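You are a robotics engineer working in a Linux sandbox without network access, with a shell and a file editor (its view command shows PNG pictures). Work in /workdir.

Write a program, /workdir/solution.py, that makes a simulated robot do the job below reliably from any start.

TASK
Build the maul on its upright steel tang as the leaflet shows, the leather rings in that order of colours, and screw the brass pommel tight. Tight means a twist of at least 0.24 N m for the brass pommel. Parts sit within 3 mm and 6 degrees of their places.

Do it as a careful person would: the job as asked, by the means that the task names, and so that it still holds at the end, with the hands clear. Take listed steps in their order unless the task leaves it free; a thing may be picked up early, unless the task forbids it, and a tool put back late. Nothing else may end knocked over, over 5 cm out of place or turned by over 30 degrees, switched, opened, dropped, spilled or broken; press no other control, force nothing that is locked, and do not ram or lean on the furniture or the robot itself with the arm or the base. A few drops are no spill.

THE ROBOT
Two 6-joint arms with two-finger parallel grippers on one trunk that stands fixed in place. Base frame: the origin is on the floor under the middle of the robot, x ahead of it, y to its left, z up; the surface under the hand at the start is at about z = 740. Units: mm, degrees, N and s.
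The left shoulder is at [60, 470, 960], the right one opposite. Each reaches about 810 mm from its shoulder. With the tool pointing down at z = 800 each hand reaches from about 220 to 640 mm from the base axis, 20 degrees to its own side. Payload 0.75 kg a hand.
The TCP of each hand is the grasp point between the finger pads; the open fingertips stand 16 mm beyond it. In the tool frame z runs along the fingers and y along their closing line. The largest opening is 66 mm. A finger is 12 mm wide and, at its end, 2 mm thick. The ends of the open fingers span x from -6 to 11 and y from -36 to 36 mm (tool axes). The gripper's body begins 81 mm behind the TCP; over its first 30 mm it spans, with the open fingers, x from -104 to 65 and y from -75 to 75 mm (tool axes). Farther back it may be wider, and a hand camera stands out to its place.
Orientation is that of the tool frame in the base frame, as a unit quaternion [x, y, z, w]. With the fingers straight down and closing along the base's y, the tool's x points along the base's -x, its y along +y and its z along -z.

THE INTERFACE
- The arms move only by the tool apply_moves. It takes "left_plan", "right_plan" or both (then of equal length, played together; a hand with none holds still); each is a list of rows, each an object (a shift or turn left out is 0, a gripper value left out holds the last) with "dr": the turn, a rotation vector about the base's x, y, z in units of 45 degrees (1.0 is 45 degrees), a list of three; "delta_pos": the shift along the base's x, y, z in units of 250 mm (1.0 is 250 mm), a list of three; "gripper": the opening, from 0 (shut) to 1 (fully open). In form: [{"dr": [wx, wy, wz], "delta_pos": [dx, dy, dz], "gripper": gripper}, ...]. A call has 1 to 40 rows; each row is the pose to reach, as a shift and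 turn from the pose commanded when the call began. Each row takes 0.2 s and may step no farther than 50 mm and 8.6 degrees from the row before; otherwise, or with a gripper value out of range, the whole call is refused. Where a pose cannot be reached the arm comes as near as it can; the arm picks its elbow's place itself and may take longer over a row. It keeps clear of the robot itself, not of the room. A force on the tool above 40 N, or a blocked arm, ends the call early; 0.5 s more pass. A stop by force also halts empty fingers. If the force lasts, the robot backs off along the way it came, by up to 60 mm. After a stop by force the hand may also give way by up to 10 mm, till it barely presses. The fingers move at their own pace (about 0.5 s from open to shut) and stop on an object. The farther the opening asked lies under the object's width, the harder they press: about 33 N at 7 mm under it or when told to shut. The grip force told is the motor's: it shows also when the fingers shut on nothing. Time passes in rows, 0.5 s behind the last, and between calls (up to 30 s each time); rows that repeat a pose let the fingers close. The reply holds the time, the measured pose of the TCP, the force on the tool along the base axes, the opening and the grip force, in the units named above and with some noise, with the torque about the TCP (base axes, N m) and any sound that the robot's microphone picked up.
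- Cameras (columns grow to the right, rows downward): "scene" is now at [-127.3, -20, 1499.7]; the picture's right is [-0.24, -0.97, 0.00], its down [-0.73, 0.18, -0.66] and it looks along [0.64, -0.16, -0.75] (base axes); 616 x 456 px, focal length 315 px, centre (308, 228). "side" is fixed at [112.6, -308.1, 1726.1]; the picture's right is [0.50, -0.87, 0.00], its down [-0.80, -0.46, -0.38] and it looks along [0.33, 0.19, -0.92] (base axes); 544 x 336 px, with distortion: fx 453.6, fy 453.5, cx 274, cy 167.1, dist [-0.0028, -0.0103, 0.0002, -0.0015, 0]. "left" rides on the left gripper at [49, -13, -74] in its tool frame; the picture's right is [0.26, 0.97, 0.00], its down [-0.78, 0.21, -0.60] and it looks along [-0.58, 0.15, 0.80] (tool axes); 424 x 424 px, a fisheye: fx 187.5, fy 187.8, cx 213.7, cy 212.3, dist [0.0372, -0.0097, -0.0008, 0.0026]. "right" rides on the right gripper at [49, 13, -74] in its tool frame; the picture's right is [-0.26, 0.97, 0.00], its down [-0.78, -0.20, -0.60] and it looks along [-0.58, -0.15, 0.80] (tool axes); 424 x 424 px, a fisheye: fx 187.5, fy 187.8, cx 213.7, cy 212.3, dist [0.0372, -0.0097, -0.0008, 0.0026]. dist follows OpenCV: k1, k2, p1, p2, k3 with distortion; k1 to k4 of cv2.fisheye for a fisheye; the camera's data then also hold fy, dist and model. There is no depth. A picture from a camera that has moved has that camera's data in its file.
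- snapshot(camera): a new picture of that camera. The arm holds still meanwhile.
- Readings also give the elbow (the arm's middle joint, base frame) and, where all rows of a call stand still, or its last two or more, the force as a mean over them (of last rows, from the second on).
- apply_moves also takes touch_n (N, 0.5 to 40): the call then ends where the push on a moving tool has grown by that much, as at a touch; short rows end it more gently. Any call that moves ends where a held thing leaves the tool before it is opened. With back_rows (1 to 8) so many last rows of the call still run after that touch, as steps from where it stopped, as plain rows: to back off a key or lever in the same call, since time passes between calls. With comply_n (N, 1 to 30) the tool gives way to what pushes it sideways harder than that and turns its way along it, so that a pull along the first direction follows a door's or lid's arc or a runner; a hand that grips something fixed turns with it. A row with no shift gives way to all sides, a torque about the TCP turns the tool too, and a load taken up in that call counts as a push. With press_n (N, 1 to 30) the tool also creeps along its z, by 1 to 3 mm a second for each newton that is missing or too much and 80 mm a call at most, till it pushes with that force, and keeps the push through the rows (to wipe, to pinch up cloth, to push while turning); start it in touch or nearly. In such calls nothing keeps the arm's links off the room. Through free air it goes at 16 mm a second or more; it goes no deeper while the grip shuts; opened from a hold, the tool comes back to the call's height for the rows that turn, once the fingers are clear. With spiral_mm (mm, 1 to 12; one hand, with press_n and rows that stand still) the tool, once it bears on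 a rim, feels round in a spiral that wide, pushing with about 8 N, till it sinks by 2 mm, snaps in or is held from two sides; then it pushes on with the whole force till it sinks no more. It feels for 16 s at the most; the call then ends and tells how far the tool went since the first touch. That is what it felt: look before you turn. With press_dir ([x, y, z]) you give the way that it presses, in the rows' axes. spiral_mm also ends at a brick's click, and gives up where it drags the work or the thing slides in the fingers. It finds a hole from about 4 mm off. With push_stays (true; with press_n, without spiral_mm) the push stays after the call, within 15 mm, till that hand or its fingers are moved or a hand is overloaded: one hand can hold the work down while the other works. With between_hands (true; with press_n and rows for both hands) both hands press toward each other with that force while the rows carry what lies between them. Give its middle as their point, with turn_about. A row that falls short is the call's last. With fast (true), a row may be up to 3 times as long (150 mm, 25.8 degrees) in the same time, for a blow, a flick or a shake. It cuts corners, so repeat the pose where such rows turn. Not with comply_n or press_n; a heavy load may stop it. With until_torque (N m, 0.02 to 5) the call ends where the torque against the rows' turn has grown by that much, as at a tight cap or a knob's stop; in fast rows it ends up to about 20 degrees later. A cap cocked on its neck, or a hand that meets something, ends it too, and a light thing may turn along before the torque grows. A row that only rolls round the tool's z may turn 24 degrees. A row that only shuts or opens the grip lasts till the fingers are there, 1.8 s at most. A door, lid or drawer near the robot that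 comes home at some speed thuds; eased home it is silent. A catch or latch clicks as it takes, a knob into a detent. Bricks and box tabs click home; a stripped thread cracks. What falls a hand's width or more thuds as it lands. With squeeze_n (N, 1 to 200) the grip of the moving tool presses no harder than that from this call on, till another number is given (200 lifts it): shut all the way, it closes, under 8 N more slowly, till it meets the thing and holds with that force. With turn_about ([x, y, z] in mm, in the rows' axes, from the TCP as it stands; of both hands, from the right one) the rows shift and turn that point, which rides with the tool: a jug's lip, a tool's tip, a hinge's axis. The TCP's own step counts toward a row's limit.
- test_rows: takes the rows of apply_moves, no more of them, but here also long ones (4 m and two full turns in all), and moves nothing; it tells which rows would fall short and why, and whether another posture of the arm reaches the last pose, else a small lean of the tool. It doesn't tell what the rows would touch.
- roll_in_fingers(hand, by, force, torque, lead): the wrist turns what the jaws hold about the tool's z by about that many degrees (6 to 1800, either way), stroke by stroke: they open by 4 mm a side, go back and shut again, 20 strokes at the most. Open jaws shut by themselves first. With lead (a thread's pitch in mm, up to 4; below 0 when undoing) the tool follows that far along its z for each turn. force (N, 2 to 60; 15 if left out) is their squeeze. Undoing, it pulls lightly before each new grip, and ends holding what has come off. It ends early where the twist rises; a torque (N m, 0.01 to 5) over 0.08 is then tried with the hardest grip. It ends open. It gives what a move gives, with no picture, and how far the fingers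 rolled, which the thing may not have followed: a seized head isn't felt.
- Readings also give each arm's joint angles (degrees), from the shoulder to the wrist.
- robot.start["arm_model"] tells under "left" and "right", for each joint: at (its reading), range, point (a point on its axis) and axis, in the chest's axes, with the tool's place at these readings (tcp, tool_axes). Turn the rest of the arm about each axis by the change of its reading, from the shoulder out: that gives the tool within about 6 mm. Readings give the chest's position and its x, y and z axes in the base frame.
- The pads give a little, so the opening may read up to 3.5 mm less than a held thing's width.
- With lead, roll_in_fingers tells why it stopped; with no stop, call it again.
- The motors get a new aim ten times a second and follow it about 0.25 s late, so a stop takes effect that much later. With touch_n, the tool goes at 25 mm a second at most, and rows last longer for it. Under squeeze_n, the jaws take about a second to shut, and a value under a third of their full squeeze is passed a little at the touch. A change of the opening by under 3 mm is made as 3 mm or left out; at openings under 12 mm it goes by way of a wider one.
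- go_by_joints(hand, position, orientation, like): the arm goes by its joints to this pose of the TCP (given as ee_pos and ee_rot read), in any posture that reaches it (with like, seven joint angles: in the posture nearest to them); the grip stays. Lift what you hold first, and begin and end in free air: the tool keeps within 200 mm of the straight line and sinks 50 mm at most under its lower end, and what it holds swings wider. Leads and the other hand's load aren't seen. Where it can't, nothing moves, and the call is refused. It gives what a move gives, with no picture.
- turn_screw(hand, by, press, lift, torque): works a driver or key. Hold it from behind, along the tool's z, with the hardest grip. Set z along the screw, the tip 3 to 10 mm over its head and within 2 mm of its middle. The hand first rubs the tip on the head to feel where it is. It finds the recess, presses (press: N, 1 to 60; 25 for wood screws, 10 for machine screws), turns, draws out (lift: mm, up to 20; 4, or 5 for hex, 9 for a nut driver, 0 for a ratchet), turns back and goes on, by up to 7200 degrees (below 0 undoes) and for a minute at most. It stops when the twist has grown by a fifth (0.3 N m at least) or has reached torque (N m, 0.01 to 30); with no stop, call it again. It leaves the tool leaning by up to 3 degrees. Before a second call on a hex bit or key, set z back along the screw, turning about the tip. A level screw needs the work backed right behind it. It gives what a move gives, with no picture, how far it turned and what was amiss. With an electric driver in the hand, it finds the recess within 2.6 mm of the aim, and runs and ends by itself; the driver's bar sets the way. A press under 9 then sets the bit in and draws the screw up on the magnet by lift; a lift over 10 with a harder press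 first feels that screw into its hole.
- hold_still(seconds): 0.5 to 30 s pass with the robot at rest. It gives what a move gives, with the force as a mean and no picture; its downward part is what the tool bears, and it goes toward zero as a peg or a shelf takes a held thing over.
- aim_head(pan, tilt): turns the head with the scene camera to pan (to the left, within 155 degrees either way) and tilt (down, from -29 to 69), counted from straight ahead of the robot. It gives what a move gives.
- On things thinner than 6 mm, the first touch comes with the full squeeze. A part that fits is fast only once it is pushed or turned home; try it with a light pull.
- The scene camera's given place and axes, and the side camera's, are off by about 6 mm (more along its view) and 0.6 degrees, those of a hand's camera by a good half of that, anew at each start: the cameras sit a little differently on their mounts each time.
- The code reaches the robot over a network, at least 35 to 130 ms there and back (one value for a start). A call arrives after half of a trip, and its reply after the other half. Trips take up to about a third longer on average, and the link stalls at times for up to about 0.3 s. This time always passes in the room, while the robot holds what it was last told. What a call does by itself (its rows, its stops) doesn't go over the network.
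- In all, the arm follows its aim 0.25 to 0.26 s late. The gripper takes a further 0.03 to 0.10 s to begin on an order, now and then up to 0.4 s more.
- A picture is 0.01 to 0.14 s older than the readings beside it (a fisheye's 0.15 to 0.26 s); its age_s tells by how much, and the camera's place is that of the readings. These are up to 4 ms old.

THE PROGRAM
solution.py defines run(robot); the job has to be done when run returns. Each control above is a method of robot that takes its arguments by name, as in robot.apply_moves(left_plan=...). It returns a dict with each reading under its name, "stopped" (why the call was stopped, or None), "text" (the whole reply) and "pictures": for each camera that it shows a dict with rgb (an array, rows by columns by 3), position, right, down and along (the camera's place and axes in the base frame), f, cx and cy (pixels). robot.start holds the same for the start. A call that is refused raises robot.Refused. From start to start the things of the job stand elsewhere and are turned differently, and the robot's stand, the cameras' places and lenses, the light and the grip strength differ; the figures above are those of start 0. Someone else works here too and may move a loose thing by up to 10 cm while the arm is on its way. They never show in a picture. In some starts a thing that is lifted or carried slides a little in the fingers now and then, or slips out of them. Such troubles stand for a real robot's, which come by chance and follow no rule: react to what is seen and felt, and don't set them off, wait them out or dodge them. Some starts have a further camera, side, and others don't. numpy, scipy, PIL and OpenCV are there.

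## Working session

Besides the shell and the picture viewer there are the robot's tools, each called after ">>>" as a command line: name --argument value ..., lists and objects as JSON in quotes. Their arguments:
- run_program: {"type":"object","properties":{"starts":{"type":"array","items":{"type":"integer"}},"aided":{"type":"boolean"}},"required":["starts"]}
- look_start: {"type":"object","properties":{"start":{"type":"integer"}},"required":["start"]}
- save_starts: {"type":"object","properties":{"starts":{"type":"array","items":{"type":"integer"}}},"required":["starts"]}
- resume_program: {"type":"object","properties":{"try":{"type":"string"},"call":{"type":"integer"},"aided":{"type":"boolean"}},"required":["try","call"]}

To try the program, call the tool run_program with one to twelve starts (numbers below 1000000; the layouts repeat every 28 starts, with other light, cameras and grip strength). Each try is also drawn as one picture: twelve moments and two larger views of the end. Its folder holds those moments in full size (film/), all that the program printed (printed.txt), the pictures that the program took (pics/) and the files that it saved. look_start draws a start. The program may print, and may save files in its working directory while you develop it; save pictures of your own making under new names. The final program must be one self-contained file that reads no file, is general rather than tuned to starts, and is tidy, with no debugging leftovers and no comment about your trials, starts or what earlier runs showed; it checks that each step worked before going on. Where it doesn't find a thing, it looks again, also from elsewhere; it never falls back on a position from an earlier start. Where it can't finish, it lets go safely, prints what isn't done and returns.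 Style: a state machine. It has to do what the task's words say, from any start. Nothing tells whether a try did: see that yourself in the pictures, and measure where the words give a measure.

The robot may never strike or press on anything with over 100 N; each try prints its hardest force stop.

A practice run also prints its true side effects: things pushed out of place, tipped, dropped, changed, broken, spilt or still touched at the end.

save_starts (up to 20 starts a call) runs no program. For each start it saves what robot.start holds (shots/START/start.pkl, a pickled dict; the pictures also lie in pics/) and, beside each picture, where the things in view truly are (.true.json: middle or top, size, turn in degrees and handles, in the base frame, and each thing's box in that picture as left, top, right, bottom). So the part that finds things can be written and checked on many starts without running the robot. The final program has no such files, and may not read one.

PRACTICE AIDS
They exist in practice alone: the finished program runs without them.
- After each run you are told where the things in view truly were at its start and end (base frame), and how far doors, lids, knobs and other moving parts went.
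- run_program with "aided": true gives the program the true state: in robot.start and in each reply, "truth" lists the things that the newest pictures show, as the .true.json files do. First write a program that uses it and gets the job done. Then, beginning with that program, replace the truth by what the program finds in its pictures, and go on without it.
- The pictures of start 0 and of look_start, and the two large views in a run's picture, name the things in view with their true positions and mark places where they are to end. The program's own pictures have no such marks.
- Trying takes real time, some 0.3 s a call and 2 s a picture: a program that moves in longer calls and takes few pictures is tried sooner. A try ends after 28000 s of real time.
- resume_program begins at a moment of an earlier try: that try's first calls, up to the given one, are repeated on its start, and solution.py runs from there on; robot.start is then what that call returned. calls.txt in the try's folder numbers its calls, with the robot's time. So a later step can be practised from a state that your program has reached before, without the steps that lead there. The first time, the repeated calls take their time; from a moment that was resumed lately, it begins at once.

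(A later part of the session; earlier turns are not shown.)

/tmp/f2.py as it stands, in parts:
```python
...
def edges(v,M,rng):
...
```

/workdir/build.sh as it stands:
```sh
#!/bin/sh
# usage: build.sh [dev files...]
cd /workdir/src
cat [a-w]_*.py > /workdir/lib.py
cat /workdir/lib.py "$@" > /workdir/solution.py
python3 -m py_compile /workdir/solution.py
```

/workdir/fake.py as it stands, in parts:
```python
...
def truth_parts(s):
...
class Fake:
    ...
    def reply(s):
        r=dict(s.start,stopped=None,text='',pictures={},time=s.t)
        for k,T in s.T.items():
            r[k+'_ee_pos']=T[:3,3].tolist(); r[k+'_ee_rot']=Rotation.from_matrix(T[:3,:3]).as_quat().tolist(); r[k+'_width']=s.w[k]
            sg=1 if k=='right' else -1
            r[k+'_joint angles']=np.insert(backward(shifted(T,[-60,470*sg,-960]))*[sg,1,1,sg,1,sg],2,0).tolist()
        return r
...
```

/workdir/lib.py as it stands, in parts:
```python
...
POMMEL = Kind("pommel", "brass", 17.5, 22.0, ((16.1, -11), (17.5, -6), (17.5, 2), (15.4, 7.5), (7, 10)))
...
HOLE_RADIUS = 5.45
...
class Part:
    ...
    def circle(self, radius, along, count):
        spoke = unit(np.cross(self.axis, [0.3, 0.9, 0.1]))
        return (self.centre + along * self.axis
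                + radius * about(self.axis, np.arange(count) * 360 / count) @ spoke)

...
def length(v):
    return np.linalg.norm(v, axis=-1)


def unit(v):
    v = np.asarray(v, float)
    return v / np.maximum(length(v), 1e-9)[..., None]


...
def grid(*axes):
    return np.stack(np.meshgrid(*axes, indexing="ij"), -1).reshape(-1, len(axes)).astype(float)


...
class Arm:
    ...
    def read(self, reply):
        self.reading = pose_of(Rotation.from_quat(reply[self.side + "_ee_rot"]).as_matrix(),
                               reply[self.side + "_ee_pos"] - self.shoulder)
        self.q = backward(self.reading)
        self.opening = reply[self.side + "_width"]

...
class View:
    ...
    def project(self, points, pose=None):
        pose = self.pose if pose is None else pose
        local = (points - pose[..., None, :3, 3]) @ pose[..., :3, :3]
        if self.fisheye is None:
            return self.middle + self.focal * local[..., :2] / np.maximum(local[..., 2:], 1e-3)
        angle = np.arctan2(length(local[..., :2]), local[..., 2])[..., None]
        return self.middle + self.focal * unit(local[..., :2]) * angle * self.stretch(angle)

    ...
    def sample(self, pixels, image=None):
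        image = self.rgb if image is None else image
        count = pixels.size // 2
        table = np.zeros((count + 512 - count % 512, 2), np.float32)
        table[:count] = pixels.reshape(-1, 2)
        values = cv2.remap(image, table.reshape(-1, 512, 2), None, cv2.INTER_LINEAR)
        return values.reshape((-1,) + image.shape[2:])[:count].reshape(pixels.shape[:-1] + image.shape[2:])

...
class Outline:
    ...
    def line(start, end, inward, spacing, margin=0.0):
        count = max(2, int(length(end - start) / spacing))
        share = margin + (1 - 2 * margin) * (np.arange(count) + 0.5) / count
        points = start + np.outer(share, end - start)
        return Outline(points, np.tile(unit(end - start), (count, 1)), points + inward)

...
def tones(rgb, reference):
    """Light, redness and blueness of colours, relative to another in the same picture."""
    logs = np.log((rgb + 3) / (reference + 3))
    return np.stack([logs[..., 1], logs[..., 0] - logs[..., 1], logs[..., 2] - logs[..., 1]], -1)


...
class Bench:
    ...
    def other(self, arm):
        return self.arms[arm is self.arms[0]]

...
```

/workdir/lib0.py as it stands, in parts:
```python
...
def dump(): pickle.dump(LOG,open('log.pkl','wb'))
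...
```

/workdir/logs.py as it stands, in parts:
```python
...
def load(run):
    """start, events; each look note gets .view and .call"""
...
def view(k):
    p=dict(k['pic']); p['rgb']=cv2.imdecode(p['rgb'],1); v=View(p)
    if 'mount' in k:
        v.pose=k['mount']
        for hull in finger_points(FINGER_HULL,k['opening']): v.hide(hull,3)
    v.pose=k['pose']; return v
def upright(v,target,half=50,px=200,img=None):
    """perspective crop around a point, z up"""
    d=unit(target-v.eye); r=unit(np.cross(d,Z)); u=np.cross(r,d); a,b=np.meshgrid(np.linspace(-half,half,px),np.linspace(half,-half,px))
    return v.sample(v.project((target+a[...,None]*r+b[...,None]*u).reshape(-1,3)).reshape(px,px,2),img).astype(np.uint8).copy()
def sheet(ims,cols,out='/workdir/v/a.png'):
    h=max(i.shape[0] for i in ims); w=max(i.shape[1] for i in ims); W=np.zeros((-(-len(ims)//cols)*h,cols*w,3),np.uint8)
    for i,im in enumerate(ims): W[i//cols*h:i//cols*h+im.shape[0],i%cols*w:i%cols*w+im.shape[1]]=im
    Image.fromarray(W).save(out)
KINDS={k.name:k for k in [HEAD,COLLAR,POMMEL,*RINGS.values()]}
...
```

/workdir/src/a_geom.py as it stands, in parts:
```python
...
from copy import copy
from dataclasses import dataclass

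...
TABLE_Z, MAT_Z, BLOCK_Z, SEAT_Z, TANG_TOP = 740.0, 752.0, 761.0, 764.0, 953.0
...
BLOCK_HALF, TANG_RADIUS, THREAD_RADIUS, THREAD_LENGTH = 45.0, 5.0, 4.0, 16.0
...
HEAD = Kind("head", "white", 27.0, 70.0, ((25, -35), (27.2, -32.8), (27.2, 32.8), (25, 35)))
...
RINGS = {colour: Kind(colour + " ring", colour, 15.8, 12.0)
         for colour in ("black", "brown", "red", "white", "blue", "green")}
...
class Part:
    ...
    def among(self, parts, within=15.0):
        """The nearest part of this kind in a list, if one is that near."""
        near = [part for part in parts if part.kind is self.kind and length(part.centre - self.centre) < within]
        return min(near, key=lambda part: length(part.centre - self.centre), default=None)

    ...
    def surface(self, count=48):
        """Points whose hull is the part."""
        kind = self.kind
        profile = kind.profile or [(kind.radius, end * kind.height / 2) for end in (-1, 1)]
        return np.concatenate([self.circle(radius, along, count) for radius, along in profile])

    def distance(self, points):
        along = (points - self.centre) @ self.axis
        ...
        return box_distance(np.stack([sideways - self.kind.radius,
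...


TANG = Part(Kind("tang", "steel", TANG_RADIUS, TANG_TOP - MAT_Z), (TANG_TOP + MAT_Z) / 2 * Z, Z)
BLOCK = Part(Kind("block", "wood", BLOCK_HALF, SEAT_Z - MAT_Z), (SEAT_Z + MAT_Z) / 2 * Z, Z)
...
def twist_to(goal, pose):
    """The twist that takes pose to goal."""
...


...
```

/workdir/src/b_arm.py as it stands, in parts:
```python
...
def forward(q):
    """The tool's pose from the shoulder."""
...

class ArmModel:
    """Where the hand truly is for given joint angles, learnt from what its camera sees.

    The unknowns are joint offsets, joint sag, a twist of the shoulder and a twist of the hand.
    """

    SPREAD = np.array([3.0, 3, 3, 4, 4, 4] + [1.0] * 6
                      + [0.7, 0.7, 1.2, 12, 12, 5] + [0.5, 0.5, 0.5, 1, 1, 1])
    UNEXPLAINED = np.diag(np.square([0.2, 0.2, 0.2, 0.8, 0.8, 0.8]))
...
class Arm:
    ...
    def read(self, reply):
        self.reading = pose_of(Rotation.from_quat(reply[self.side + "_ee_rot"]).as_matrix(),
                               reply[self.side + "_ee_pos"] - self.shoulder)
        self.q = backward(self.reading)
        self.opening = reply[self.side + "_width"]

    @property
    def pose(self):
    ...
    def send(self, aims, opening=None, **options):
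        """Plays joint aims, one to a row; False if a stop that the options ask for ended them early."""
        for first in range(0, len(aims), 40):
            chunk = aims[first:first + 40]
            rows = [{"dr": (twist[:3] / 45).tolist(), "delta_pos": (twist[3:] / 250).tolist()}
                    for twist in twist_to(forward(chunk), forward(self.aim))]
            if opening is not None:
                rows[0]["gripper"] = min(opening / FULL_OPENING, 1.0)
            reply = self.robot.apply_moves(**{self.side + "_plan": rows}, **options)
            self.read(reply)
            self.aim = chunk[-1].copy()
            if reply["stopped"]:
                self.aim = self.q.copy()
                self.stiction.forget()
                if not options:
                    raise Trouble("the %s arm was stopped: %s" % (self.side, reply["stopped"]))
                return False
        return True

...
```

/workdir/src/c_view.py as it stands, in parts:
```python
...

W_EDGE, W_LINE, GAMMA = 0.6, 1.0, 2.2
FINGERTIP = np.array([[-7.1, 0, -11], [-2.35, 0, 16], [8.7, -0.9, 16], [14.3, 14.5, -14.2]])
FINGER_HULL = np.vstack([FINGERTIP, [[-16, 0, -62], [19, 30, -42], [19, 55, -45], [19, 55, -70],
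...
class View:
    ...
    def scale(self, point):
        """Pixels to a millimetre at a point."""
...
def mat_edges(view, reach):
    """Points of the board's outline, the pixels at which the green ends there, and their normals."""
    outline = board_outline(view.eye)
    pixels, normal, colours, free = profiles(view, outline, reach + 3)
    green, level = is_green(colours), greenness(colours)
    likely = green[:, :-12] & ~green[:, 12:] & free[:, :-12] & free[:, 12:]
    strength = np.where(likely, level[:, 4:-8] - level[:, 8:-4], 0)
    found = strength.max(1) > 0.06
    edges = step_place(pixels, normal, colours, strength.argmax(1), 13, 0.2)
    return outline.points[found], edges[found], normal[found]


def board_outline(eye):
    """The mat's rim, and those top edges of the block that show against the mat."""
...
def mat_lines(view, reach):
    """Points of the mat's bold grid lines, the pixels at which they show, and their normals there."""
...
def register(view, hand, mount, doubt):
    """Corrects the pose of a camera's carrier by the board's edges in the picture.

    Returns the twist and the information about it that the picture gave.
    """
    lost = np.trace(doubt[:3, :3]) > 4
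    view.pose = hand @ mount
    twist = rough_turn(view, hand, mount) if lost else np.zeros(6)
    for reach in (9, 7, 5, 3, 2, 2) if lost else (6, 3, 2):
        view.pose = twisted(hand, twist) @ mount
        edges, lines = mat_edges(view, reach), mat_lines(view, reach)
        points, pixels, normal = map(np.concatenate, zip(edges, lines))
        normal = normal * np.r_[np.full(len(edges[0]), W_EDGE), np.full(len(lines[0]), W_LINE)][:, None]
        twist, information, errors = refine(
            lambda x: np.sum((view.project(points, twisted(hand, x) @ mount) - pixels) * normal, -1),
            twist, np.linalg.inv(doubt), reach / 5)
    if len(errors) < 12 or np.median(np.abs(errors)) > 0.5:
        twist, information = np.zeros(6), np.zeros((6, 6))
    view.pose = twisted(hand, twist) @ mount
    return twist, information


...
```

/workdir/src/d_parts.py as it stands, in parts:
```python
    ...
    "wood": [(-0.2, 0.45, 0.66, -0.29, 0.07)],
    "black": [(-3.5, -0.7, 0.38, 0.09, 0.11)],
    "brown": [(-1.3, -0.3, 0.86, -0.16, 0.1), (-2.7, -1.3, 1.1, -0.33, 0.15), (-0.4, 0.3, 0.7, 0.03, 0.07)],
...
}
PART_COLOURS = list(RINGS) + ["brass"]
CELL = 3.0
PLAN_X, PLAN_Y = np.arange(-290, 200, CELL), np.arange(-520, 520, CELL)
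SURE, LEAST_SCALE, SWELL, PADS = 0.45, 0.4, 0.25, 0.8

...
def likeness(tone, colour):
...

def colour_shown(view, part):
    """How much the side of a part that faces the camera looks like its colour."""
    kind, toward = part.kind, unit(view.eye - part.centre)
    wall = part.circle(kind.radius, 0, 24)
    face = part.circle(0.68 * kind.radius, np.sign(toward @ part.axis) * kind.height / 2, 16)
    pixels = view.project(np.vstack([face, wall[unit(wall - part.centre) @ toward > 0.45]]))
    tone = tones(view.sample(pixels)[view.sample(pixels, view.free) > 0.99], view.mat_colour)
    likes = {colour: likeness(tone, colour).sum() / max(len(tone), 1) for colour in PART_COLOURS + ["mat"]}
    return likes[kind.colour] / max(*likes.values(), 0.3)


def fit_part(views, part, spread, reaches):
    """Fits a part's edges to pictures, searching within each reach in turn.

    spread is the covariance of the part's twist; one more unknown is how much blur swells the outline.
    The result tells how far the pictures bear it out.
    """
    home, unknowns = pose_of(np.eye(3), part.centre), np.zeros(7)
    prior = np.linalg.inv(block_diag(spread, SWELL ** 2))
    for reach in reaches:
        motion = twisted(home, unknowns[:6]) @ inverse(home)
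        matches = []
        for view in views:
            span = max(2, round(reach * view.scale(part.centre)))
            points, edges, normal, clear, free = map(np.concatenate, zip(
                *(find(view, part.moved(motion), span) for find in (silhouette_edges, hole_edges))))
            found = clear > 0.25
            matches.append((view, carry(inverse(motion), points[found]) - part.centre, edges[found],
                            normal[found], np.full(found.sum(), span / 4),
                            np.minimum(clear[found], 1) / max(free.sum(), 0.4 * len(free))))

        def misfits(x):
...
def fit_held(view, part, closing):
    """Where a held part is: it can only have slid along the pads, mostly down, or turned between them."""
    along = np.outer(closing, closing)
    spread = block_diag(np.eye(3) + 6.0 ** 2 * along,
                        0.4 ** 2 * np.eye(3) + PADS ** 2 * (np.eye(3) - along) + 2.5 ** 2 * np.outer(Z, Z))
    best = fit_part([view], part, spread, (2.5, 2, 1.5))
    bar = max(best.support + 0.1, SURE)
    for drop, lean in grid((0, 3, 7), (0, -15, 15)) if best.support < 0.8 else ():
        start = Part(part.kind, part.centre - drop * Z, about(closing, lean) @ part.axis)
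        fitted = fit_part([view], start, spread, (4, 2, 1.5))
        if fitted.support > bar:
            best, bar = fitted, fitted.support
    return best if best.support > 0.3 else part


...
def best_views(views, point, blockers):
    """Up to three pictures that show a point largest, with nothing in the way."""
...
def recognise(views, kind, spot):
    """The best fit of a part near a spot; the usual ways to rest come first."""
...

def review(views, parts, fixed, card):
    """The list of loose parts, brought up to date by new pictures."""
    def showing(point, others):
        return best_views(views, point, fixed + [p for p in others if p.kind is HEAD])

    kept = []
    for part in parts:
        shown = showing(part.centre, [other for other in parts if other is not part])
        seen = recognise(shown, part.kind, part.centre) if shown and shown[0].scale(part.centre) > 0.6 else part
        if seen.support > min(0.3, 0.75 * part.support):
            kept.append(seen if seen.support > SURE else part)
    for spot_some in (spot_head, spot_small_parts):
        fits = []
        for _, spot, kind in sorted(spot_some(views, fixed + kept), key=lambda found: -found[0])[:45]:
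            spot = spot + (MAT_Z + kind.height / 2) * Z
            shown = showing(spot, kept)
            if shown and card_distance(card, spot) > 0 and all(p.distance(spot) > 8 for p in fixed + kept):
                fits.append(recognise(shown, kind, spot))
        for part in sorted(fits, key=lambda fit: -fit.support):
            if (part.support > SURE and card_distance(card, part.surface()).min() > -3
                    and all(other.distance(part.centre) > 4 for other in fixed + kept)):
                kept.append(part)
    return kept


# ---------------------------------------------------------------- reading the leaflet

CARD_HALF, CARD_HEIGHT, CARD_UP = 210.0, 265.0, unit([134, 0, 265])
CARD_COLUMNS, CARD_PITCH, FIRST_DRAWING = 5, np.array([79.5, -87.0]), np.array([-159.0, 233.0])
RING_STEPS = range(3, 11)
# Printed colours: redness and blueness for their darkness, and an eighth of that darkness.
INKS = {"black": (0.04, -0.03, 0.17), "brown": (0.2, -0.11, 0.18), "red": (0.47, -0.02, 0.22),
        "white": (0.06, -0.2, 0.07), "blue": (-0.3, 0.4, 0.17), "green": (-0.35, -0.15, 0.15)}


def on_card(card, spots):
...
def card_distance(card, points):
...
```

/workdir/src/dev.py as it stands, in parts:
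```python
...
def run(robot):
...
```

```bash
cd /workdir; cat replay.py; cat logs.py; cat /tmp/views.py /tmp/ph.py /tmp/b.py /tmp/st.py
```

```text
"""Replays the looks of logged runs through the current registration; prints errors of held parts against the truth."""
import sys,lib,glob,os
from logs import *
class Dummy:
    def __init__(s,st): s.start=st
    def snapshot(s,camera): return dict(pictures={camera:s.pic})
def decode(k): p=dict(k['pic']); p['rgb']=cv2.imdecode(p['rgb'],1); return p
def replay(run,hook=None):
    st,ev=load(run); tang=tang_of(st); R=Dummy(st); b=lib.Bench(R); arms={a.side:a for a in b.arms}; views={s:[] for s in arms}; out=[]; state=None
    for t,n,k in ev:
        if t=='state': state=k['name']; count=0
        if t=='scene':
            board=View(decode(k)); v=View(decode(k)); B=find_board(v); b.card=k['card']
            for a in b.arms: a.model.shoulder=inverse(B)@a.model.shoulder
        if t=='look':
            a=arms[k['side']]; a.q=k['q']; a.opening=k['opening']; a.held=k['held']; R.pic=decode(k); v=b.look(a); look=k; v.note=k; v.n=n; v.state=state
            if state=='calibrate':
                views[a.side].append(v)
                if len(views[a.side])>=3 and not a.mount_known: a.place_camera(views[a.side])
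            if hook: hook(b,a,v,tang)
        if t=='held' and state=='thread':
            p=Part(KINDS[k['part'][0]],*k['part'][1:]); M=v.pose@inverse(look['pose']); tr,tilt=true_of(look,tang,p)
            f=lib.fit_held(v,p.moved(M),M[:3,:3]@k['closing']); d=unit((f.centre-v.eye)*[1,1,0]); e=f.centre-tr
            out.append((run,n,p.kind.name,e@d,e@np.cross(Z,d),e[2],angle_between(f.centre-v.eye,-Z),f.support,count,(p.moved(M).centre-tr)@d,(p.moved(M).centre-tr)[2],tilt,angle_between(f.axis,Z))); count+=1
    return out
def one(a): 
    for k,v in a[1].items(): exec('lib.%s=%r'%(k,v))
    return replay(a[0])
def table(runs,**kw):
    from multiprocessing import Pool
    with Pool(2) as P: return sum(P.map(one,[(r,kw) for r in runs]),[])
def show(T,detail=False):
    for name in ('ring','head','collar','pommel'):
        E=np.array([t[3:6] for t in T if name in t[2] and t[8]==0 and length(np.array(t[3:6]))<15])
        if len(E): print('  %-6s n%3d mean'%(name,len(E)),E.mean(0).round(2).tolist(),'sd',E.std(0).round(2).tolist(),'max',abs(E).max(0))
    if detail:
        for r in sorted({t[0] for t in T}):
            E=np.array([t[3:6] for t in T if t[0]==r and 'ring' in t[2]])
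            if len(E): print('   ',r,E.mean(0),E.std(0))
RUNS=lambda p:[os.path.basename(d) for d in sorted(glob.glob('/workdir/runs/'+p))]
if __name__=='__main__':
    runs=RUNS(sys.argv[1])
    for a in sys.argv[2:] or ['']:
        print(a); show(table(runs,**eval('dict(%s)'%a)),True)
import pickle,cv2,numpy as np
from lib import *
from PIL import Image
np.set_printoptions(precision=1,suppress=True,linewidth=220)
def load(run):
    """start, events; each look note gets .view and .call"""
    st,L=pickle.load(open(f'/workdir/runs/{run}/log.pkl','rb')); n=0; ev=[]; last=None; truth=st.get('truth')
    for a,t,k in L:
        if a!='note':
            n+=1
            if k['pictures']: last=k
            ev.append((a,n,dict(args=t,**k)))
        else:
            k=dict(k)
            if t in('look','scene'): k['pic']=list(last['pictures'].values())[0]; k['truth']=last.get('truth')
            ev.append((t,n,k))
    return st,ev
def view(k):
    p=dict(k['pic']); p['rgb']=cv2.imdecode(p['rgb'],1); v=View(p)
    if 'mount' in k:
        v.pose=k['mount']
        for hull in finger_points(FINGER_HULL,k['opening']): v.hide(hull,3)
    v.pose=k['pose']; return v
def upright(v,target,half=50,px=200,img=None):
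    """perspective crop around a point, z up"""
    d=unit(target-v.eye); r=unit(np.cross(d,Z)); u=np.cross(r,d); a,b=np.meshgrid(np.linspace(-half,half,px),np.linspace(half,-half,px))
    return v.sample(v.project((target+a[...,None]*r+b[...,None]*u).reshape(-1,3)).reshape(px,px,2),img).astype(np.uint8).copy()
def sheet(ims,cols,out='/workdir/v/a.png'):
    h=max(i.shape[0] for i in ims); w=max(i.shape[1] for i in ims); W=np.zeros((-(-len(ims)//cols)*h,cols*w,3),np.uint8)
    for i,im in enumerate(ims): W[i//cols*h:i//cols*h+im.shape[0],i%cols*w:i%cols*w+im.shape[1]]=im
    Image.fromarray(W).save(out)
KINDS={k.name:k for k in [HEAD,COLLAR,POMMEL,*RINGS.values()]}
def tang_of(st): return np.array([t['centre'] for t in st['truth'] if t['name']=='maul tang'][0])*[1,1,0]
def true_of(k,tang,part):
    L=[t for t in k['truth'] if part.kind.name.split()[-1] in t['name']]
    t=min(L,key=lambda t:length(np.array(t['centre'])-tang-part.centre)); return np.array(t['centre'])-tang,t['tilt']
def helds(run,tag='held'):
    st,ev=load(run); tang=tang_of(st); out=[]
    for t,n,k in ev:
        if t=='look': look=k
        if t=='state': state=k['name']
        if t==tag:
            p=Part(KINDS[k['part'][0]],*k['part'][1:]); out.append(dict(run=run,n=n,look=look,part=p,closing=k.get('closing'),true=true_of(look,tang,p),state=state,tang=tang))
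    return out
def crop(v,c,half=60,zoom=4,marks=()):
    c=v.project(c[None])[0]; M=np.array([[zoom,0,(half-c[0])*zoom],[0,zoom,(half-c[1])*zoom]])
    im=cv2.warpAffine(np.clip(v.rgb,0,255).astype(np.uint8),M,(2*half*zoom,)*2,flags=cv2.INTER_CUBIC); im=(255*(im/255.)**.7).astype(np.uint8)
    for pts,col in marks:
        for p in v.project(pts): cv2.circle(im,tuple((M@np.r_[p,1]).round().astype(int).tolist()),1,col,-1)
    return im
# caches all re-registered views with the truth
import sys; sys.path.insert(0,'/workdir')
from replay import *
def job(run):
    out=[]
    def hook(b,a,v,tang): out.append(dict(run=run,n=v.n,state=v.state,pic=v.note['pic'],pose=v.pose,mount=a.mount,opening=a.opening,held=a.held,side=a.side,card=b.card,hand=a.pose,truth=[(t['name'],np.array(t['centre'])-tang,t['tilt'],t['yaw']) for t in v.note['truth']]))
    replay(run,hook); return out
if __name__=='__main__':
    from multiprocessing import Pool
    with Pool(2) as P: V=sum(P.map(job,RUNS(sys.argv[1])),[])
    pickle.dump(V,open('/tmp/views.pkl','wb')); print(len(V))
import sys; sys.path.insert(0,'/workdir')
from logs import *
import fake,lib
V=pickle.load(open('/tmp/views.pkl','rb'))
def world(k):
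    """true parts at a view: listed ones at their listed places, the rest where they began"""
    n=int(k['run'].split('start')[1]); return fake.truth_parts(n)[1]
W={}
def job(i):
    k=V[i]; v=view(k); start=W.setdefault(k['run'],None) or W.__setitem__(k['run'],world(k)) or W[k['run']]
    T=[(nm,c,t) for nm,c,t,y in k['truth'] if 'ring' in nm or 'brass' in nm or 'head' in nm]+[('spare ring',p.centre,0) for p in start if p.kind.colour in('blue','green')]
    fixed=[TANG,BLOCK]+[Part(HEAD if 'head' in nm else COLLAR,c,Z) for nm,c,t in T if length(c[:2])<8]
    out=[]
    for f in (spot_head,spot_small_parts):
        for _,spot,kind in sorted(f([v],fixed),key=lambda x:-x[0])[:45]:
            spot=spot+(MAT_Z+kind.height/2)*Z; sh=best_views([v],spot,fixed)
            if sh and card_distance(k['card'],spot)>0 and all(p.distance(spot)>8 for p in fixed):
                p=recognise(sh,kind,spot); nm,c,t=min(T,key=lambda t:length(t[1]-p.centre)); d=length(c-p.centre); s0=min(start,key=lambda q:length(q.centre-c))
                right=kind.name.split()[-1] in nm and (length(s0.centre-c)>5 or s0.kind is kind)
                label='real' if d<6 and right else 'wrong' if d<14 else 'none' if d>25 and min(length(q.centre-p.centre) for q in start)>25 else 'near'
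                if p.support>.3 and card_distance(k['card'],p.surface()).min()>-3: out.append((i,label,kind.name,p.centre,p.axis,p.support,v.scale(p.centre),d))
    return out
if __name__=='__main__':
    from multiprocessing import Pool
    I=[i for i,k in enumerate(V) if not k['held'] and k['state'] in('calibrate','approach','search','pick','recover') and not(k['run'][-6:] in('start2','tart13','tart19') and k['n']>70)]
    with Pool(2) as P: F=sum(P.map(job,I,4),[])
    pickle.dump(F,open('/tmp/fits.pkl','wb'))
    for kn in KINDS:
        print(kn.ljust(11),*['%s %s'%(l,np.histogram([f[5] for f in F if f[2]==kn and f[1]==l],[.3,.45,.55,.65,.75,2])[0]) for l in('real','none','wrong')])
import sys; sys.path.insert(0,'/workdir')
from logs import *
V=pickle.load(open('/tmp/views.pkl','rb')); F=pickle.load(open('/tmp/fits.pkl','rb'))
def feats(v,p):
    kind=p.kind; toward=unit(v.eye-p.centre); facing=toward@p.axis; along=np.sign(facing)*kind.height/2
    face=v.sample(v.project(p.circle(.68*kind.radius,along,12))); mid=v.sample(v.project(p.circle(1.5,along,4))).mean(0)
    d=length(tones(face+5,mid+5)); wall=p.circle(kind.radius,0,36); side=unit(toward-facing*p.axis); wall=wall[unit(wall-p.centre)@side>.5]
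    return abs(facing),np.sort(d)[1],np.median(tones(v.sample(v.project(wall)),v.mat_colour),0),np.median(tones(face,v.mat_colour),0)
out=[]; last=None
for f in F:
    i,l,kn,c,ax,s,sc,d=f
    if s<.4 and l!='real': continue
    if i!=last: v=view(V[i]); last=i
    out.append((f,*feats(v,Part(KINDS[kn],c,ax))))
pickle.dump(out,open('/tmp/feats.pkl','wb'))
for kn in KINDS:
    for l in('real','none'):
        A=np.array([(o[1]*o[0][6]*HOLE_RADIUS,o[2],o[0][5]) for o in out if o[0][2]==kn and o[0][1]==l and o[0][5]>.45])
        if len(A): B=A[A[:,0]>1.2]; print(kn.ljust(11),l,len(A),len(B),np.histogram(B[:,1],[0,.05,.1,.15,.2,.3,.5,9])[0])
import matplotlib
import sys,re,glob,numpy as np
np.set_printoptions(precision=1,suppress=True,linewidth=200)
for d in sorted(glob.glob('/workdir/runs/%s_*'%sys.argv[1])):
    L=open(d+'/trace.txt').read().split('\n'); out=[]; 
    for i,l in enumerate(L):
        if l.startswith('pick'): m=re.search(r'\] (left|right) (\S+).*tilt (\d+)$',l); side,name,tilt=m.groups()
        if l.startswith('thread'):
            j=i+1; H=[]
            while j<len(L) and L[j].startswith(' '):
                if 'held ' in L[j] and 'err' in L[j]: H.append(np.array(re.search(r'err \[(.*?)\]',L[j]).group(1).split(),float))
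                j+=1
            if len(H)>1: out.append('%s %s%s n%d (%.1f %.1f %.1f)'%(name[:3],side[0],tilt,len(H)//2,*H[1]))
    print(d[-8:],' | '.join(out))
```

```bash
cd /workdir; export OMP_NUM_THREADS=1 OPENBLAS_NUM_THREADS=1; ls -la /tmp/views.pkl /tmp/fits.pkl; cat > /tmp/col.py <<'E'
# wall and face tones of truly known rings, at fitted poses
import sys; sys.path.insert(0,'/workdir')
from logs import *
V=pickle.load(open('/tmp/views.pkl','rb')); F=pickle.load(open('/tmp/fits.pkl','rb'))
out=[]; last=None
for f in F:
    i,l,kn,c,ax,s,sc,d=f
    if l!='real' or d>3 or kn=='head': continue
    if i!=last: v=view(V[i]); last=i
    p=Part(KINDS[kn],c,ax); kind=p.kind; toward=unit(v.eye-c); facing=toward@ax
    wall=p.circle(kind.radius,0,36); wall=wall[unit(wall-c)@unit(toward-facing*ax)>.5]
    face=p.circle(.68*kind.radius,np.sign(facing)*kind.height/2,12)
    T=[tones(v.sample(v.project(x))[v.sample(v.project(x),v.free)>.99],v.mat_colour) for x in (wall,face)]
    out.append((kn,kind.colour,sc,kind.height*sc*np.sqrt(1-facing**2),T[0],T[1],i,c))
pickle.dump(out,open('/tmp/col.pkl','wb'))
import matplotlib; matplotlib.use('Agg'); import matplotlib.pyplot as plt
fig,A=plt.subplots(2,2,figsize=(15,12)); C=dict(black='k',brown='saddlebrown',red='r',white='c',blue='b',green='g',brass='gold')
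for kn,col,sc,px,w,f,*_ in out:
    for r,T in enumerate((w,f)):
        if len(T)>3 and (r or px>3): m=np.median(T,0); A[r,0].plot(m[1],m[0],'.',color=C[col],ms=5); A[r,1].plot(m[1],m[2],'.',color=C[col],ms=5)
for a in A.ravel(): a.grid()
plt.tight_layout(); plt.savefig('/workdir/v/a.png',dpi=70)
print(len(out),np.percentile([o[3] for o in out],[1,5,20,50]))
E
python /tmp/col.py
```

```text
-rw-r--r-- 1 agent agent    579991 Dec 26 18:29 /tmp/fits.pkl
-rw-r--r-- 1 agent agent 164157592 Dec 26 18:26 /tmp/views.pklTraceback (most recent call last):
  File "/tmp/col.py", line 16, in <module>
    import matplotlib; matplotlib.use('Agg'); import matplotlib.pyplot as plt
    ^^^^^^^^^^^^^^^^^
ModuleNotFoundError: No module named 'matplotlib'
```

View /workdir/v/a.png

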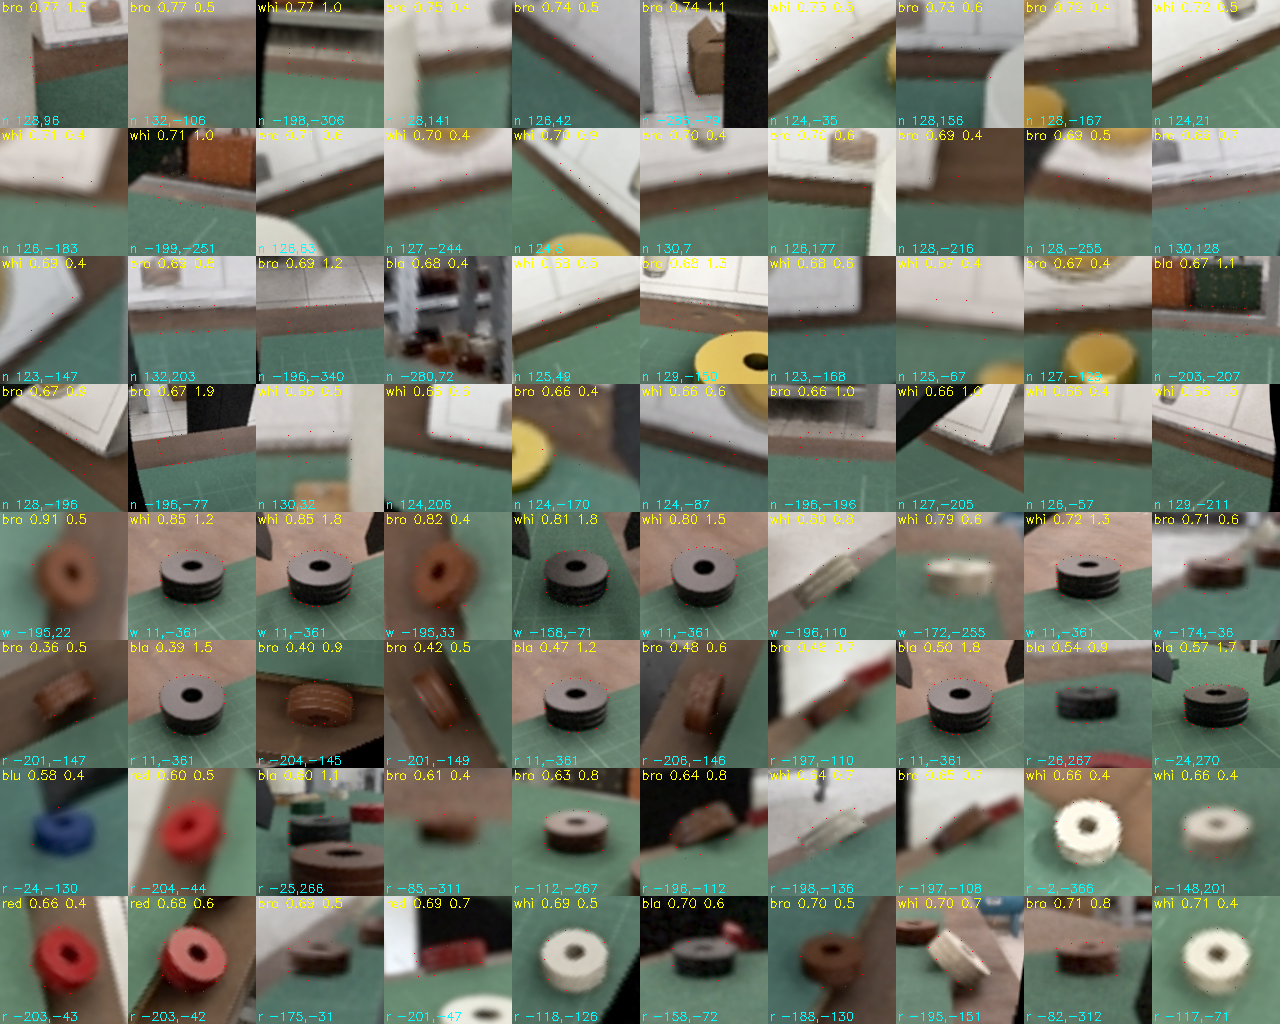

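```bash
cd /workdir; export OMP_NUM_THREADS=1 OPENBLAS_NUM_THREADS=1; cat > /tmp/col2.py <<'E'
import sys; sys.path.insert(0,'/workdir')
from logs import *
out=pickle.load(open('/tmp/col.pkl','rb'))
C=dict(black=(0,0,0),brown=(150,80,20),red=(255,0,0),white=(0,190,190),blue=(0,0,255),green=(0,160,0),brass=(220,180,0))
ims=[]
for r in (0,1):
  for ax,lo,hi in ((0,-3.2,1.3),(2,-2.3,1.3)):
    im=np.full((450,550,3),255,np.uint8); X_=lambda x:int((x+1)/4*550); Y_=lambda y:int((hi-y)/(hi-lo)*450)
    for g in np.arange(-3,3.1,.5):
        cv2.line(im,(X_(g),0),(X_(g),450),(225,)*3); cv2.line(im,(0,Y_(g)),(550,Y_(g)),(225,)*3); cv2.putText(im,'%g'%g,(X_(g),445),0,.35,(0,0,0)); cv2.putText(im,'%g'%g,(0,Y_(g)),0,.35,(0,0,0))
    for kn,col,sc,px,w,f,*_ in out:
        T=(w,f)[r]
        if len(T)>3 and (r or px>3): m=np.median(T,0); cv2.circle(im,(X_(m[1]),Y_(m[ax])),2,C[col],-1)
    ims.append(im)
sheet(ims,2); print(len(out),np.percentile([o[3] for o in out],[1,5,20,50]))
E
python /tmp/col2.py
```

```text
1109 [1.  1.7 2.8 4.6]
```

View /workdir/v/a.png

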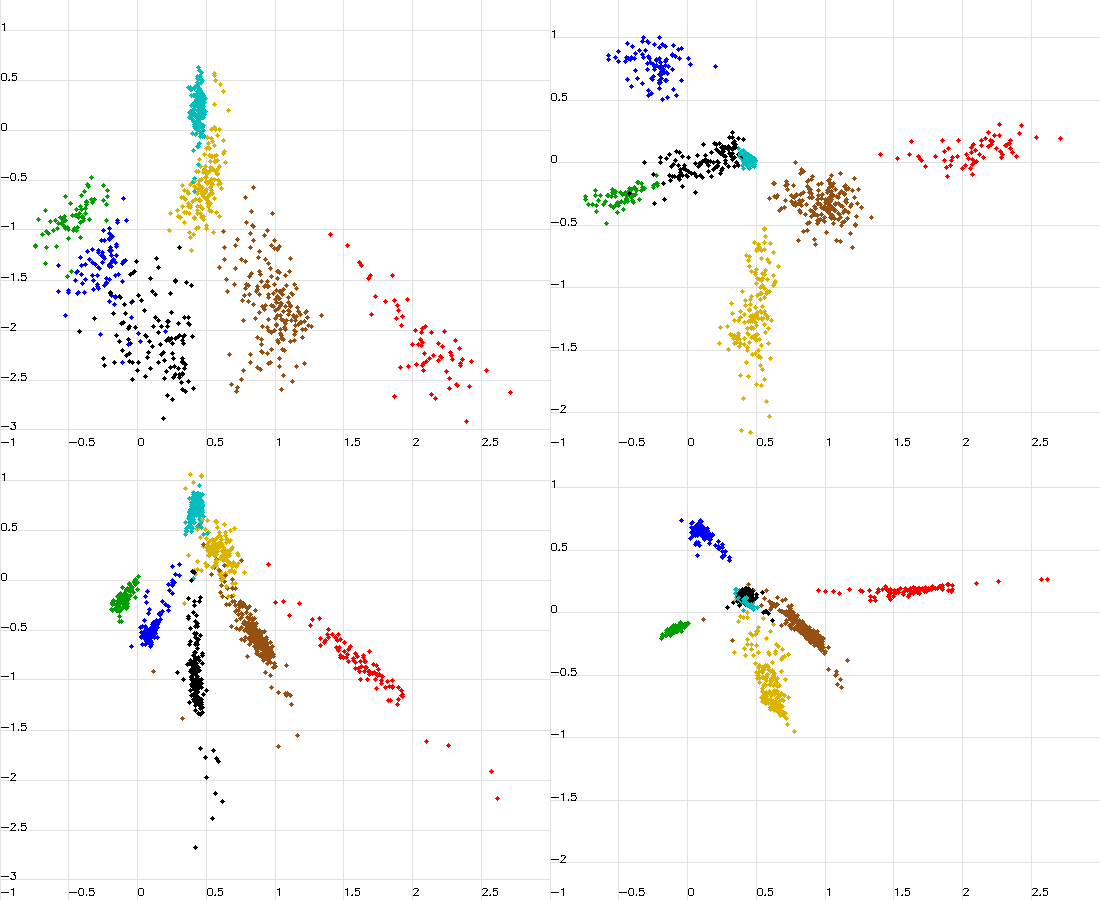

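```bash
cd /workdir; export OMP_NUM_THREADS=1 OPENBLAS_NUM_THREADS=1; cp -r src /tmp/src_013; python - <<'E'
import re
p='src/d_parts.py'; s=open(p).read()
a=s.index('    "black": [(-3.5'); b=s.index('}\nPART_COLOURS')
s=s[:a]+'''    "black": [(-3.5, -1.4, 0.1, 0.0, 0.18), (-3.5, -0.25, 0.42, 0.12, 0.07)],
    "brown": [(-2.7, -1.2, 1.0, -0.33, 0.16), (-1.2, -0.3, 0.86, -0.16, 0.1), (-0.5, 0.3, 0.68, 0.03, 0.07)],
    "red": [(-2.9, -1.4, 2.1, 0.1, 0.28), (-1.6, -0.4, 1.6, 0.17, 0.18), (-0.6, 0.2, 1.15, 0.17, 0.1)],
    "white": [(-0.15, 1.3, 0.43, 0.06, 0.07)],
    "brass": [(-1.3, -0.1, 0.47, -1.3, 0.25), (-0.3, 0.9, 0.6, -0.68, 0.18), (0.4, 1.3, 0.48, -0.22, 0.08)],
    "blue": [(-2.2, -0.8, -0.25, 0.78, 0.17), (-0.8, 0.1, 0.13, 0.6, 0.12)],
    "green": [(-1.3, -0.6, -0.45, -0.26, 0.12), (-0.6, -0.1, -0.11, -0.14, 0.06)],
'''+s[b:]
s=s.replace('SURE, LEAST_SCALE, SWELL, PADS = 0.45, 0.4, 0.25, 0.8','SURE, LEAST_SCALE = 0.45, 0.4').replace('SWELL ** 2','0.25 ** 2').replace('PADS ** 2','0.8 ** 2')
a=s.index('def colour_shown'); b=s.index('def fit_part')
s=s[:a]+'''def colour_shown(view, part):
    """How much a part looks like its colour. Glare can whiten a face, so its wall has to agree."""
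    kind, toward = part.kind, unit(view.eye - part.centre)
    facing, colours = toward @ part.axis, PART_COLOURS + ["mat"]
    wall = part.circle(kind.radius, 0, 36)
    sides = ((wall[unit(wall - part.centre) @ unit(toward - facing * part.axis) > 0.5],
              kind.height * np.sqrt(max(1 - facing ** 2, 0))),
             (part.circle(0.68 * kind.radius, np.sign(facing) * kind.height / 2, 16), kind.radius * abs(facing)))
    logs, total = np.zeros(len(colours)), 0.0
    for points, size in sides:
        pixels = view.project(points)
        tone = tones(view.sample(pixels)[view.sample(pixels, view.free) > 0.99], view.mat_colour)
        if len(tone):
            weight = np.clip(size * view.scale(part.centre) - 1.5, 0.05, 3) * min(len(tone), 4)
            logs += weight * np.log([likeness(tone, colour).mean() + 0.02 for colour in colours])
            total += weight
    likes = np.exp(logs / total) if total else logs
    return likes[colours.index(kind.colour)] / max(*likes, 0.3)


def hole_shown(view, part):
    """Whether the middle of the face toward the camera differs from the face all round it."""
    facing = unit(view.eye - part.centre) @ part.axis
    along = np.sign(facing) * part.kind.height / 2
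    face, middle = (view.sample(view.project(part.circle(radius, along, 12))) + 5
                    for radius in (0.68 * part.kind.radius, 1.5))
    return (HOLE_RADIUS * abs(facing) * view.scale(part.centre) > 1.2
            and np.sort(length(tones(face, middle.mean(0))))[1] > 0.25)


'''+s[b:]
s=s.replace('''                fits.append(recognise(shown, kind, spot))
''','''                fits.append(recognise(shown, kind, spot))
                if kind is not POMMEL and not any(hole_shown(view, fits[-1]) for view in shown):
                    fits[-1].support *= 0.58
''')
open(p,'w').write(s)
p='src/c_view.py'; s=open(p).read()
s=s.replace('W_EDGE, W_LINE, GAMMA = 0.6, 1.0, 2.2\n','GAMMA = 2.2\n')
s=s.replace('''        edges, lines = mat_edges(view, reach), mat_lines(view, reach)
        points, pixels, normal = map(np.concatenate, zip(edges, lines))
        normal = normal * np.r_[np.full(len(edges[0]), W_EDGE), np.full(len(lines[0]), W_LINE)][:, None]
''','''        points, pixels, normal = map(np.concatenate, zip(mat_edges(view, reach), mat_lines(view, reach)))
''')
s=s.replace('''    return outline.points[found], edges[found], normal[found]


def board_outline''','''    return outline.points[found], edges[found], 0.6 * normal[found]


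def board_outline''').replace('''"""Points of the board's outline, the pixels at which the green ends there, and their normals."""''','''"""Points of the board's outline, the pixels at which the green ends there, and weighted normals."""''')
open(p,'w').write(s)
E
sh build.sh dev.py; sed -i 's/p=recognise(sh,kind,spot);/p=recognise(sh,kind,spot); p.support*=1 if kind is POMMEL or hole_shown(v,p) else .58;/' /tmp/ph.py; cp /tmp/fits.pkl /tmp/fits_old.pkl; python - <<'E'
import sys; sys.path.insert(0,'/workdir')
from logs import *
F=pickle.load(open('/tmp/fits_old.pkl','rb'))
for kn in KINDS:
    print(kn.ljust(11),*['%s %s'%(l,np.histogram([f[5] for f in F if f[2]==kn and f[1]==l],[.3,.45,.55,.65,.75,2])[0]) for l in('real','none','wrong')])
E
echo; time python /tmp/ph.py
```

```text
head        real [ 0  2  4 23 66] none [66  6  1  0  0] wrong [0 0 0 0 0]
collar      real [ 1  1  2 22 53] none [9 0 1 1 0] wrong [44 42  5  1  1]
pommel      real [ 0  1 11 31 57] none [7 0 1 0 0] wrong [ 7 17 30 16  2]
black ring  real [  1   3   2   1 163] none [178  15   2   2   0] wrong [1 1 1 0 0]
brown ring  real [  3   2   4   5 271] none [394 117  44  20   2] wrong [3 2 0 2 2]
red ring    real [ 0  0  1  4 92] none [2 0 0 0 0] wrong [0 0 1 0 0]
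white ring  real [  0   0   1   8 191] none [601  71  30  20   1] wrong [6 5 1 4 6]
blue ring   real [  0   0   1   2 116] none [0 0 0 0 0] wrong [0 0 0 0 0]
green ring  real [ 2  1  6 21 61] none [0 0 0 0 0] wrong [0 0 0 0 0]

head        real [16  3 11  9 53] none [2 0 0 0 0] wrong [0 1 0 0 0]
collar      real [ 6  5  4 12 53] none [4 0 0 0 0] wrong [18  1  0  0  0]
pommel      real [ 0  1  6 36 57] none [11  1  4  0  0] wrong [11 15 30 18  2]
black ring  real [  1   3   5   1 159] none [23  0  0  0  0] wrong [3 0 0 0 0]
brown ring  real [  8   6   8   5 254] none [158  11   1   0   0] wrong [2 1 0 0 0]
red ring    real [ 0  4  3  1 88] none [1 0 0 0 0] wrong [0 0 1 1 1]
white ring  real [  5   8   3   5 181] none [38  0  0  0  0] wrong [5 2 0 0 0]
blue ring   real [ 1  8 14  0 97] none [0 0 0 0 0] wrong [0 0 0 0 0]
green ring  real [ 9 11  5 22 60] none [0 0 0 0 0] wrong [0 0 0 0 0]
real	2m44.686s
user	4m38.:00s
sys	0m4.191s
```

```bash
cd /workdir; export OMP_NUM_THREADS=1 OPENBLAS_NUM_THREADS=1; cat > /tmp/c.py <<'E'
import sys; sys.path.insert(0,'/workdir')
from logs import *
V=pickle.load(open('/tmp/views.pkl','rb')); F=pickle.load(open('/tmp/fits.pkl','rb')); ims=[]; H={'real':[],'wrong':[]}
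for i,l,kn,c,ax,s,sc,d in F:
    p=Part(KINDS[kn],c,ax)
    if kn=='pommel' and l in H and s>.45: H[l].append(hole_shown(view(V[i]),p))
    if (s>.45 and (l=='none' or l=='wrong' and kn!='pommel')) or (l=='real' and kn in('head','collar') and s<.5):
        v=view(V[i]); im=upright(v,c,50,128); cv2.putText(im,'%s %.2f %.1f'%(kn[:3],s,sc),(0,10),0,.4,(255,255,0)); cv2.putText(im,'%s %d,%d'%(l[0],*c[:2]),(0,124),0,.4,(0,255,255)); ims.append(im)
sheet(ims,10); print({k:(len(v),sum(v)) for k,v in H.items()})
E
python /tmp/c.py
```

```text
{'real': (100, np.int64(0)), 'wrong': (65, np.int64(0))}
```

View /workdir/v/a.png

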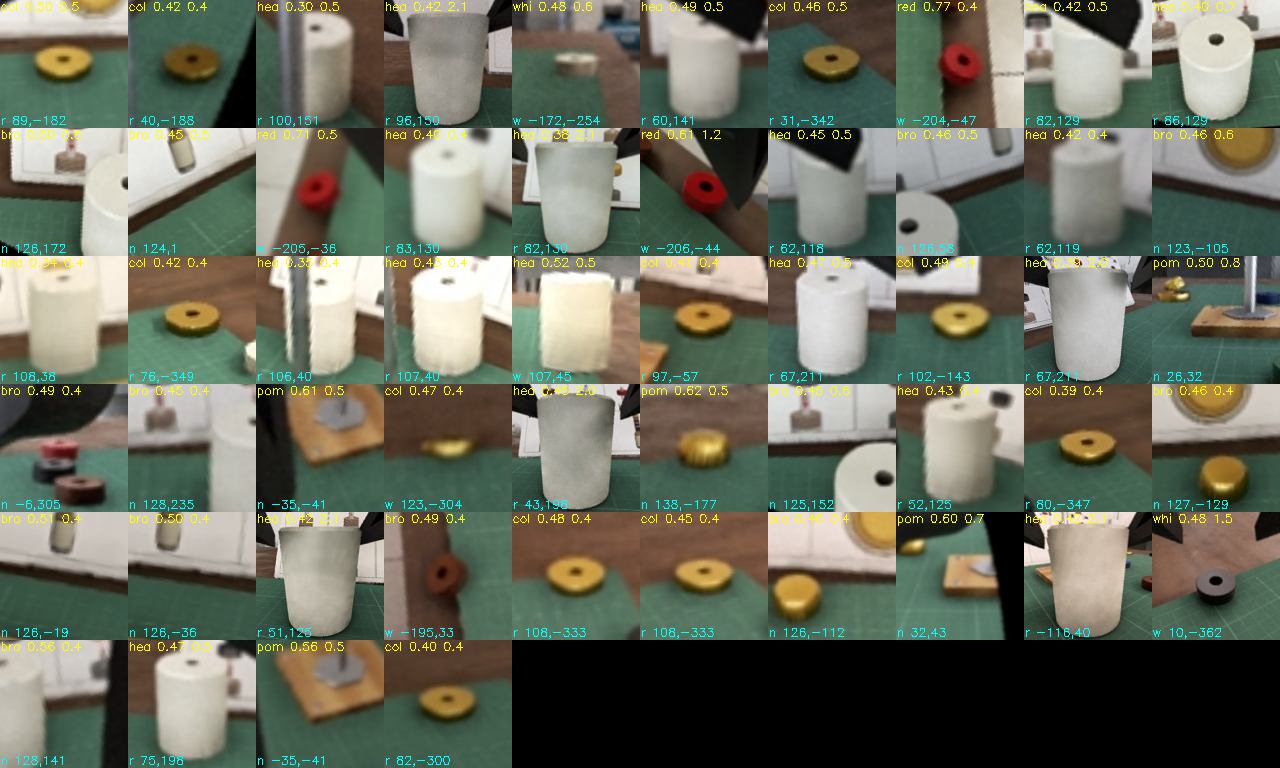

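```bash
cd /workdir; export OMP_NUM_THREADS=1 OPENBLAS_NUM_THREADS=1; python - <<'E'
p='src/d_parts.py'; s=open(p).read()
a=s.index('def review('); b=s.index('# ---------------------------------------------------------------- reading the leaflet')
s=s[:a]+'''def review(views, parts, fixed, card):
    """The list of loose parts, brought up to date by new pictures.

    A known part that fits them only fairly has to hold its place against the new finds.
    """
    def showing(point, others):
        return best_views(views, point, fixed + [p for p in others if p.kind is HEAD])

    kept, doubtful = [], []
    for part in parts:
        shown = showing(part.centre, [other for other in parts if other is not part])
        seen = recognise(shown, part.kind, part.centre) if shown and shown[0].scale(part.centre) > 0.6 else part
        if seen is part or seen.support > 0.78:
            kept.append(seen)
        elif seen.support > min(0.3, 0.75 * part.support):
            doubtful.append(seen if seen.support > SURE else replace(part, support=seen.support))
    for spot_some in (spot_head, spot_small_parts):
        fits = [part for part in doubtful if (part.kind is HEAD) == (spot_some is spot_head)]
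        for _, spot, kind in sorted(spot_some(views, fixed + kept), key=lambda found: -found[0])[:45]:
            spot = spot + (MAT_Z + kind.height / 2) * Z
            shown = showing(spot, kept)
            if (shown and card_distance(card, spot) > 0 and np.abs(spot[:2]).max() > BLOCK_HALF + 5
                    and all(other.distance(spot) > 8 for other in fixed + kept)):
                fit = recognise(shown, kind, spot)
                if kind in RINGS.values() and not any(hole_shown(view, fit) for view in shown):
                    fit.support *= 0.55
                if fit.support > SURE and card_distance(card, fit.surface()).min() > -3:
                    fits.append(fit)
        for part in sorted(fits, key=lambda fit: -fit.support):
            if all(other.distance(part.centre) > 4 for other in fixed + kept):
                kept.append(part)
    return kept


'''+s[b:]
open(p,'w').write(s)
p='src/a_geom.py'; s=open(p).read()
s=s.replace('from dataclasses import dataclass','from dataclasses import dataclass, replace')
open(p,'w').write(s)

p='src/b_arm.py'; s=open(p).read()
s=s.replace('''class ArmModel:''','''def in_rows(path):
    """The postures of a path after its first, with more put in where it steps too far for one row."""
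    moves = twist_to(forward(path[1:]), forward(path[:-1]))
    counts = np.maximum(length(moves[:, 3:]) / 46, length(moves[:, :3]) / 8.2).astype(int) + 1
    return np.vstack([np.linspace(a, b, count + 1)[1:] for a, b, count in zip(path, path[1:], counts)])


class ArmModel:''')
s=s.replace('''        for first in range(0, len(aims), 40):
''','''        aims = in_rows(np.vstack([self.aim, aims]))
        for first in range(0, len(aims), 40):
''')
s=s.replace('''        self.opening = reply[self.side + "_width"]
''','''        self.opening = reply[self.side + "_width"]
        self.torque = np.array(reply[self.side + "_wrist_torque"])
''')
open(p,'w').write(s)
E
sh build.sh dev.py; cat > /tmp/cal.py <<'E'
# review on the calibration views of logged runs: misses, mislabels, phantoms
import sys; sys.path.insert(0,'/workdir')
from logs import *
import fake,time
V=pickle.load(open('/tmp/views.pkl','rb'))
def job(run):
    K=[k for k in V if k['run']==run and k['state']=='calibrate']; t=time.time()
    L=review([view(k) for k in K],[],[TANG,BLOCK],K[0]['card']); T=fake.truth_parts(int(run.split('start')[1]))[1]
    miss=['%s %s'%(p.kind.name,p.centre) for p in T if not p.among(L,8)]; extra=['%s %s %.2f'%(p.kind.name,p.centre,p.support) for p in L if not p.among(T,8)]
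    return run,len(K),'%.0fs'%(time.time()-t),'min %.2f'%min(p.support for p in L if p.among(T,8)),'miss',miss,'extra',extra
if __name__=='__main__':
    from multiprocessing import Pool
    with Pool(2) as P:
        for r in P.map(job,sorted({k['run'] for k in V})): print(*r)
E
python /tmp/cal.py
```

```text
013_start0 14 5s min 0.78 miss [] extra []
013_start1 14 5s min 0.72 miss [] extra []
013_start13 13 4s min 0.74 miss [] extra []
013_start14 13 5s min 0.67 miss [] extra []
013_start18 14 5s min 0.66 miss [] extra ['blue ring [ -25.  -129.8  758. ] 0.97', 'pommel [  38.2 -316.1  769.5] 0.52']
013_start19 14 4s min 0.72 miss [] extra []
013_start2 14 6s min 0.67 miss [] extra ['blue ring [ -24.9 -130.   758. ] 0.99']
013_start20 14 4s min 0.78 miss [] extra []
013_start21 14 5s min 0.70 miss [] extra []
013_start22 13 5s min 0.75 miss ['brown ring [-206. -146.  755.]'] extra ['pommel [  74.8 -344.2  769.5] 0.47']
013_start26 13 4s min 0.81 miss [] extra []
013_start5 14 5s min 0.76 miss [] extra []
```

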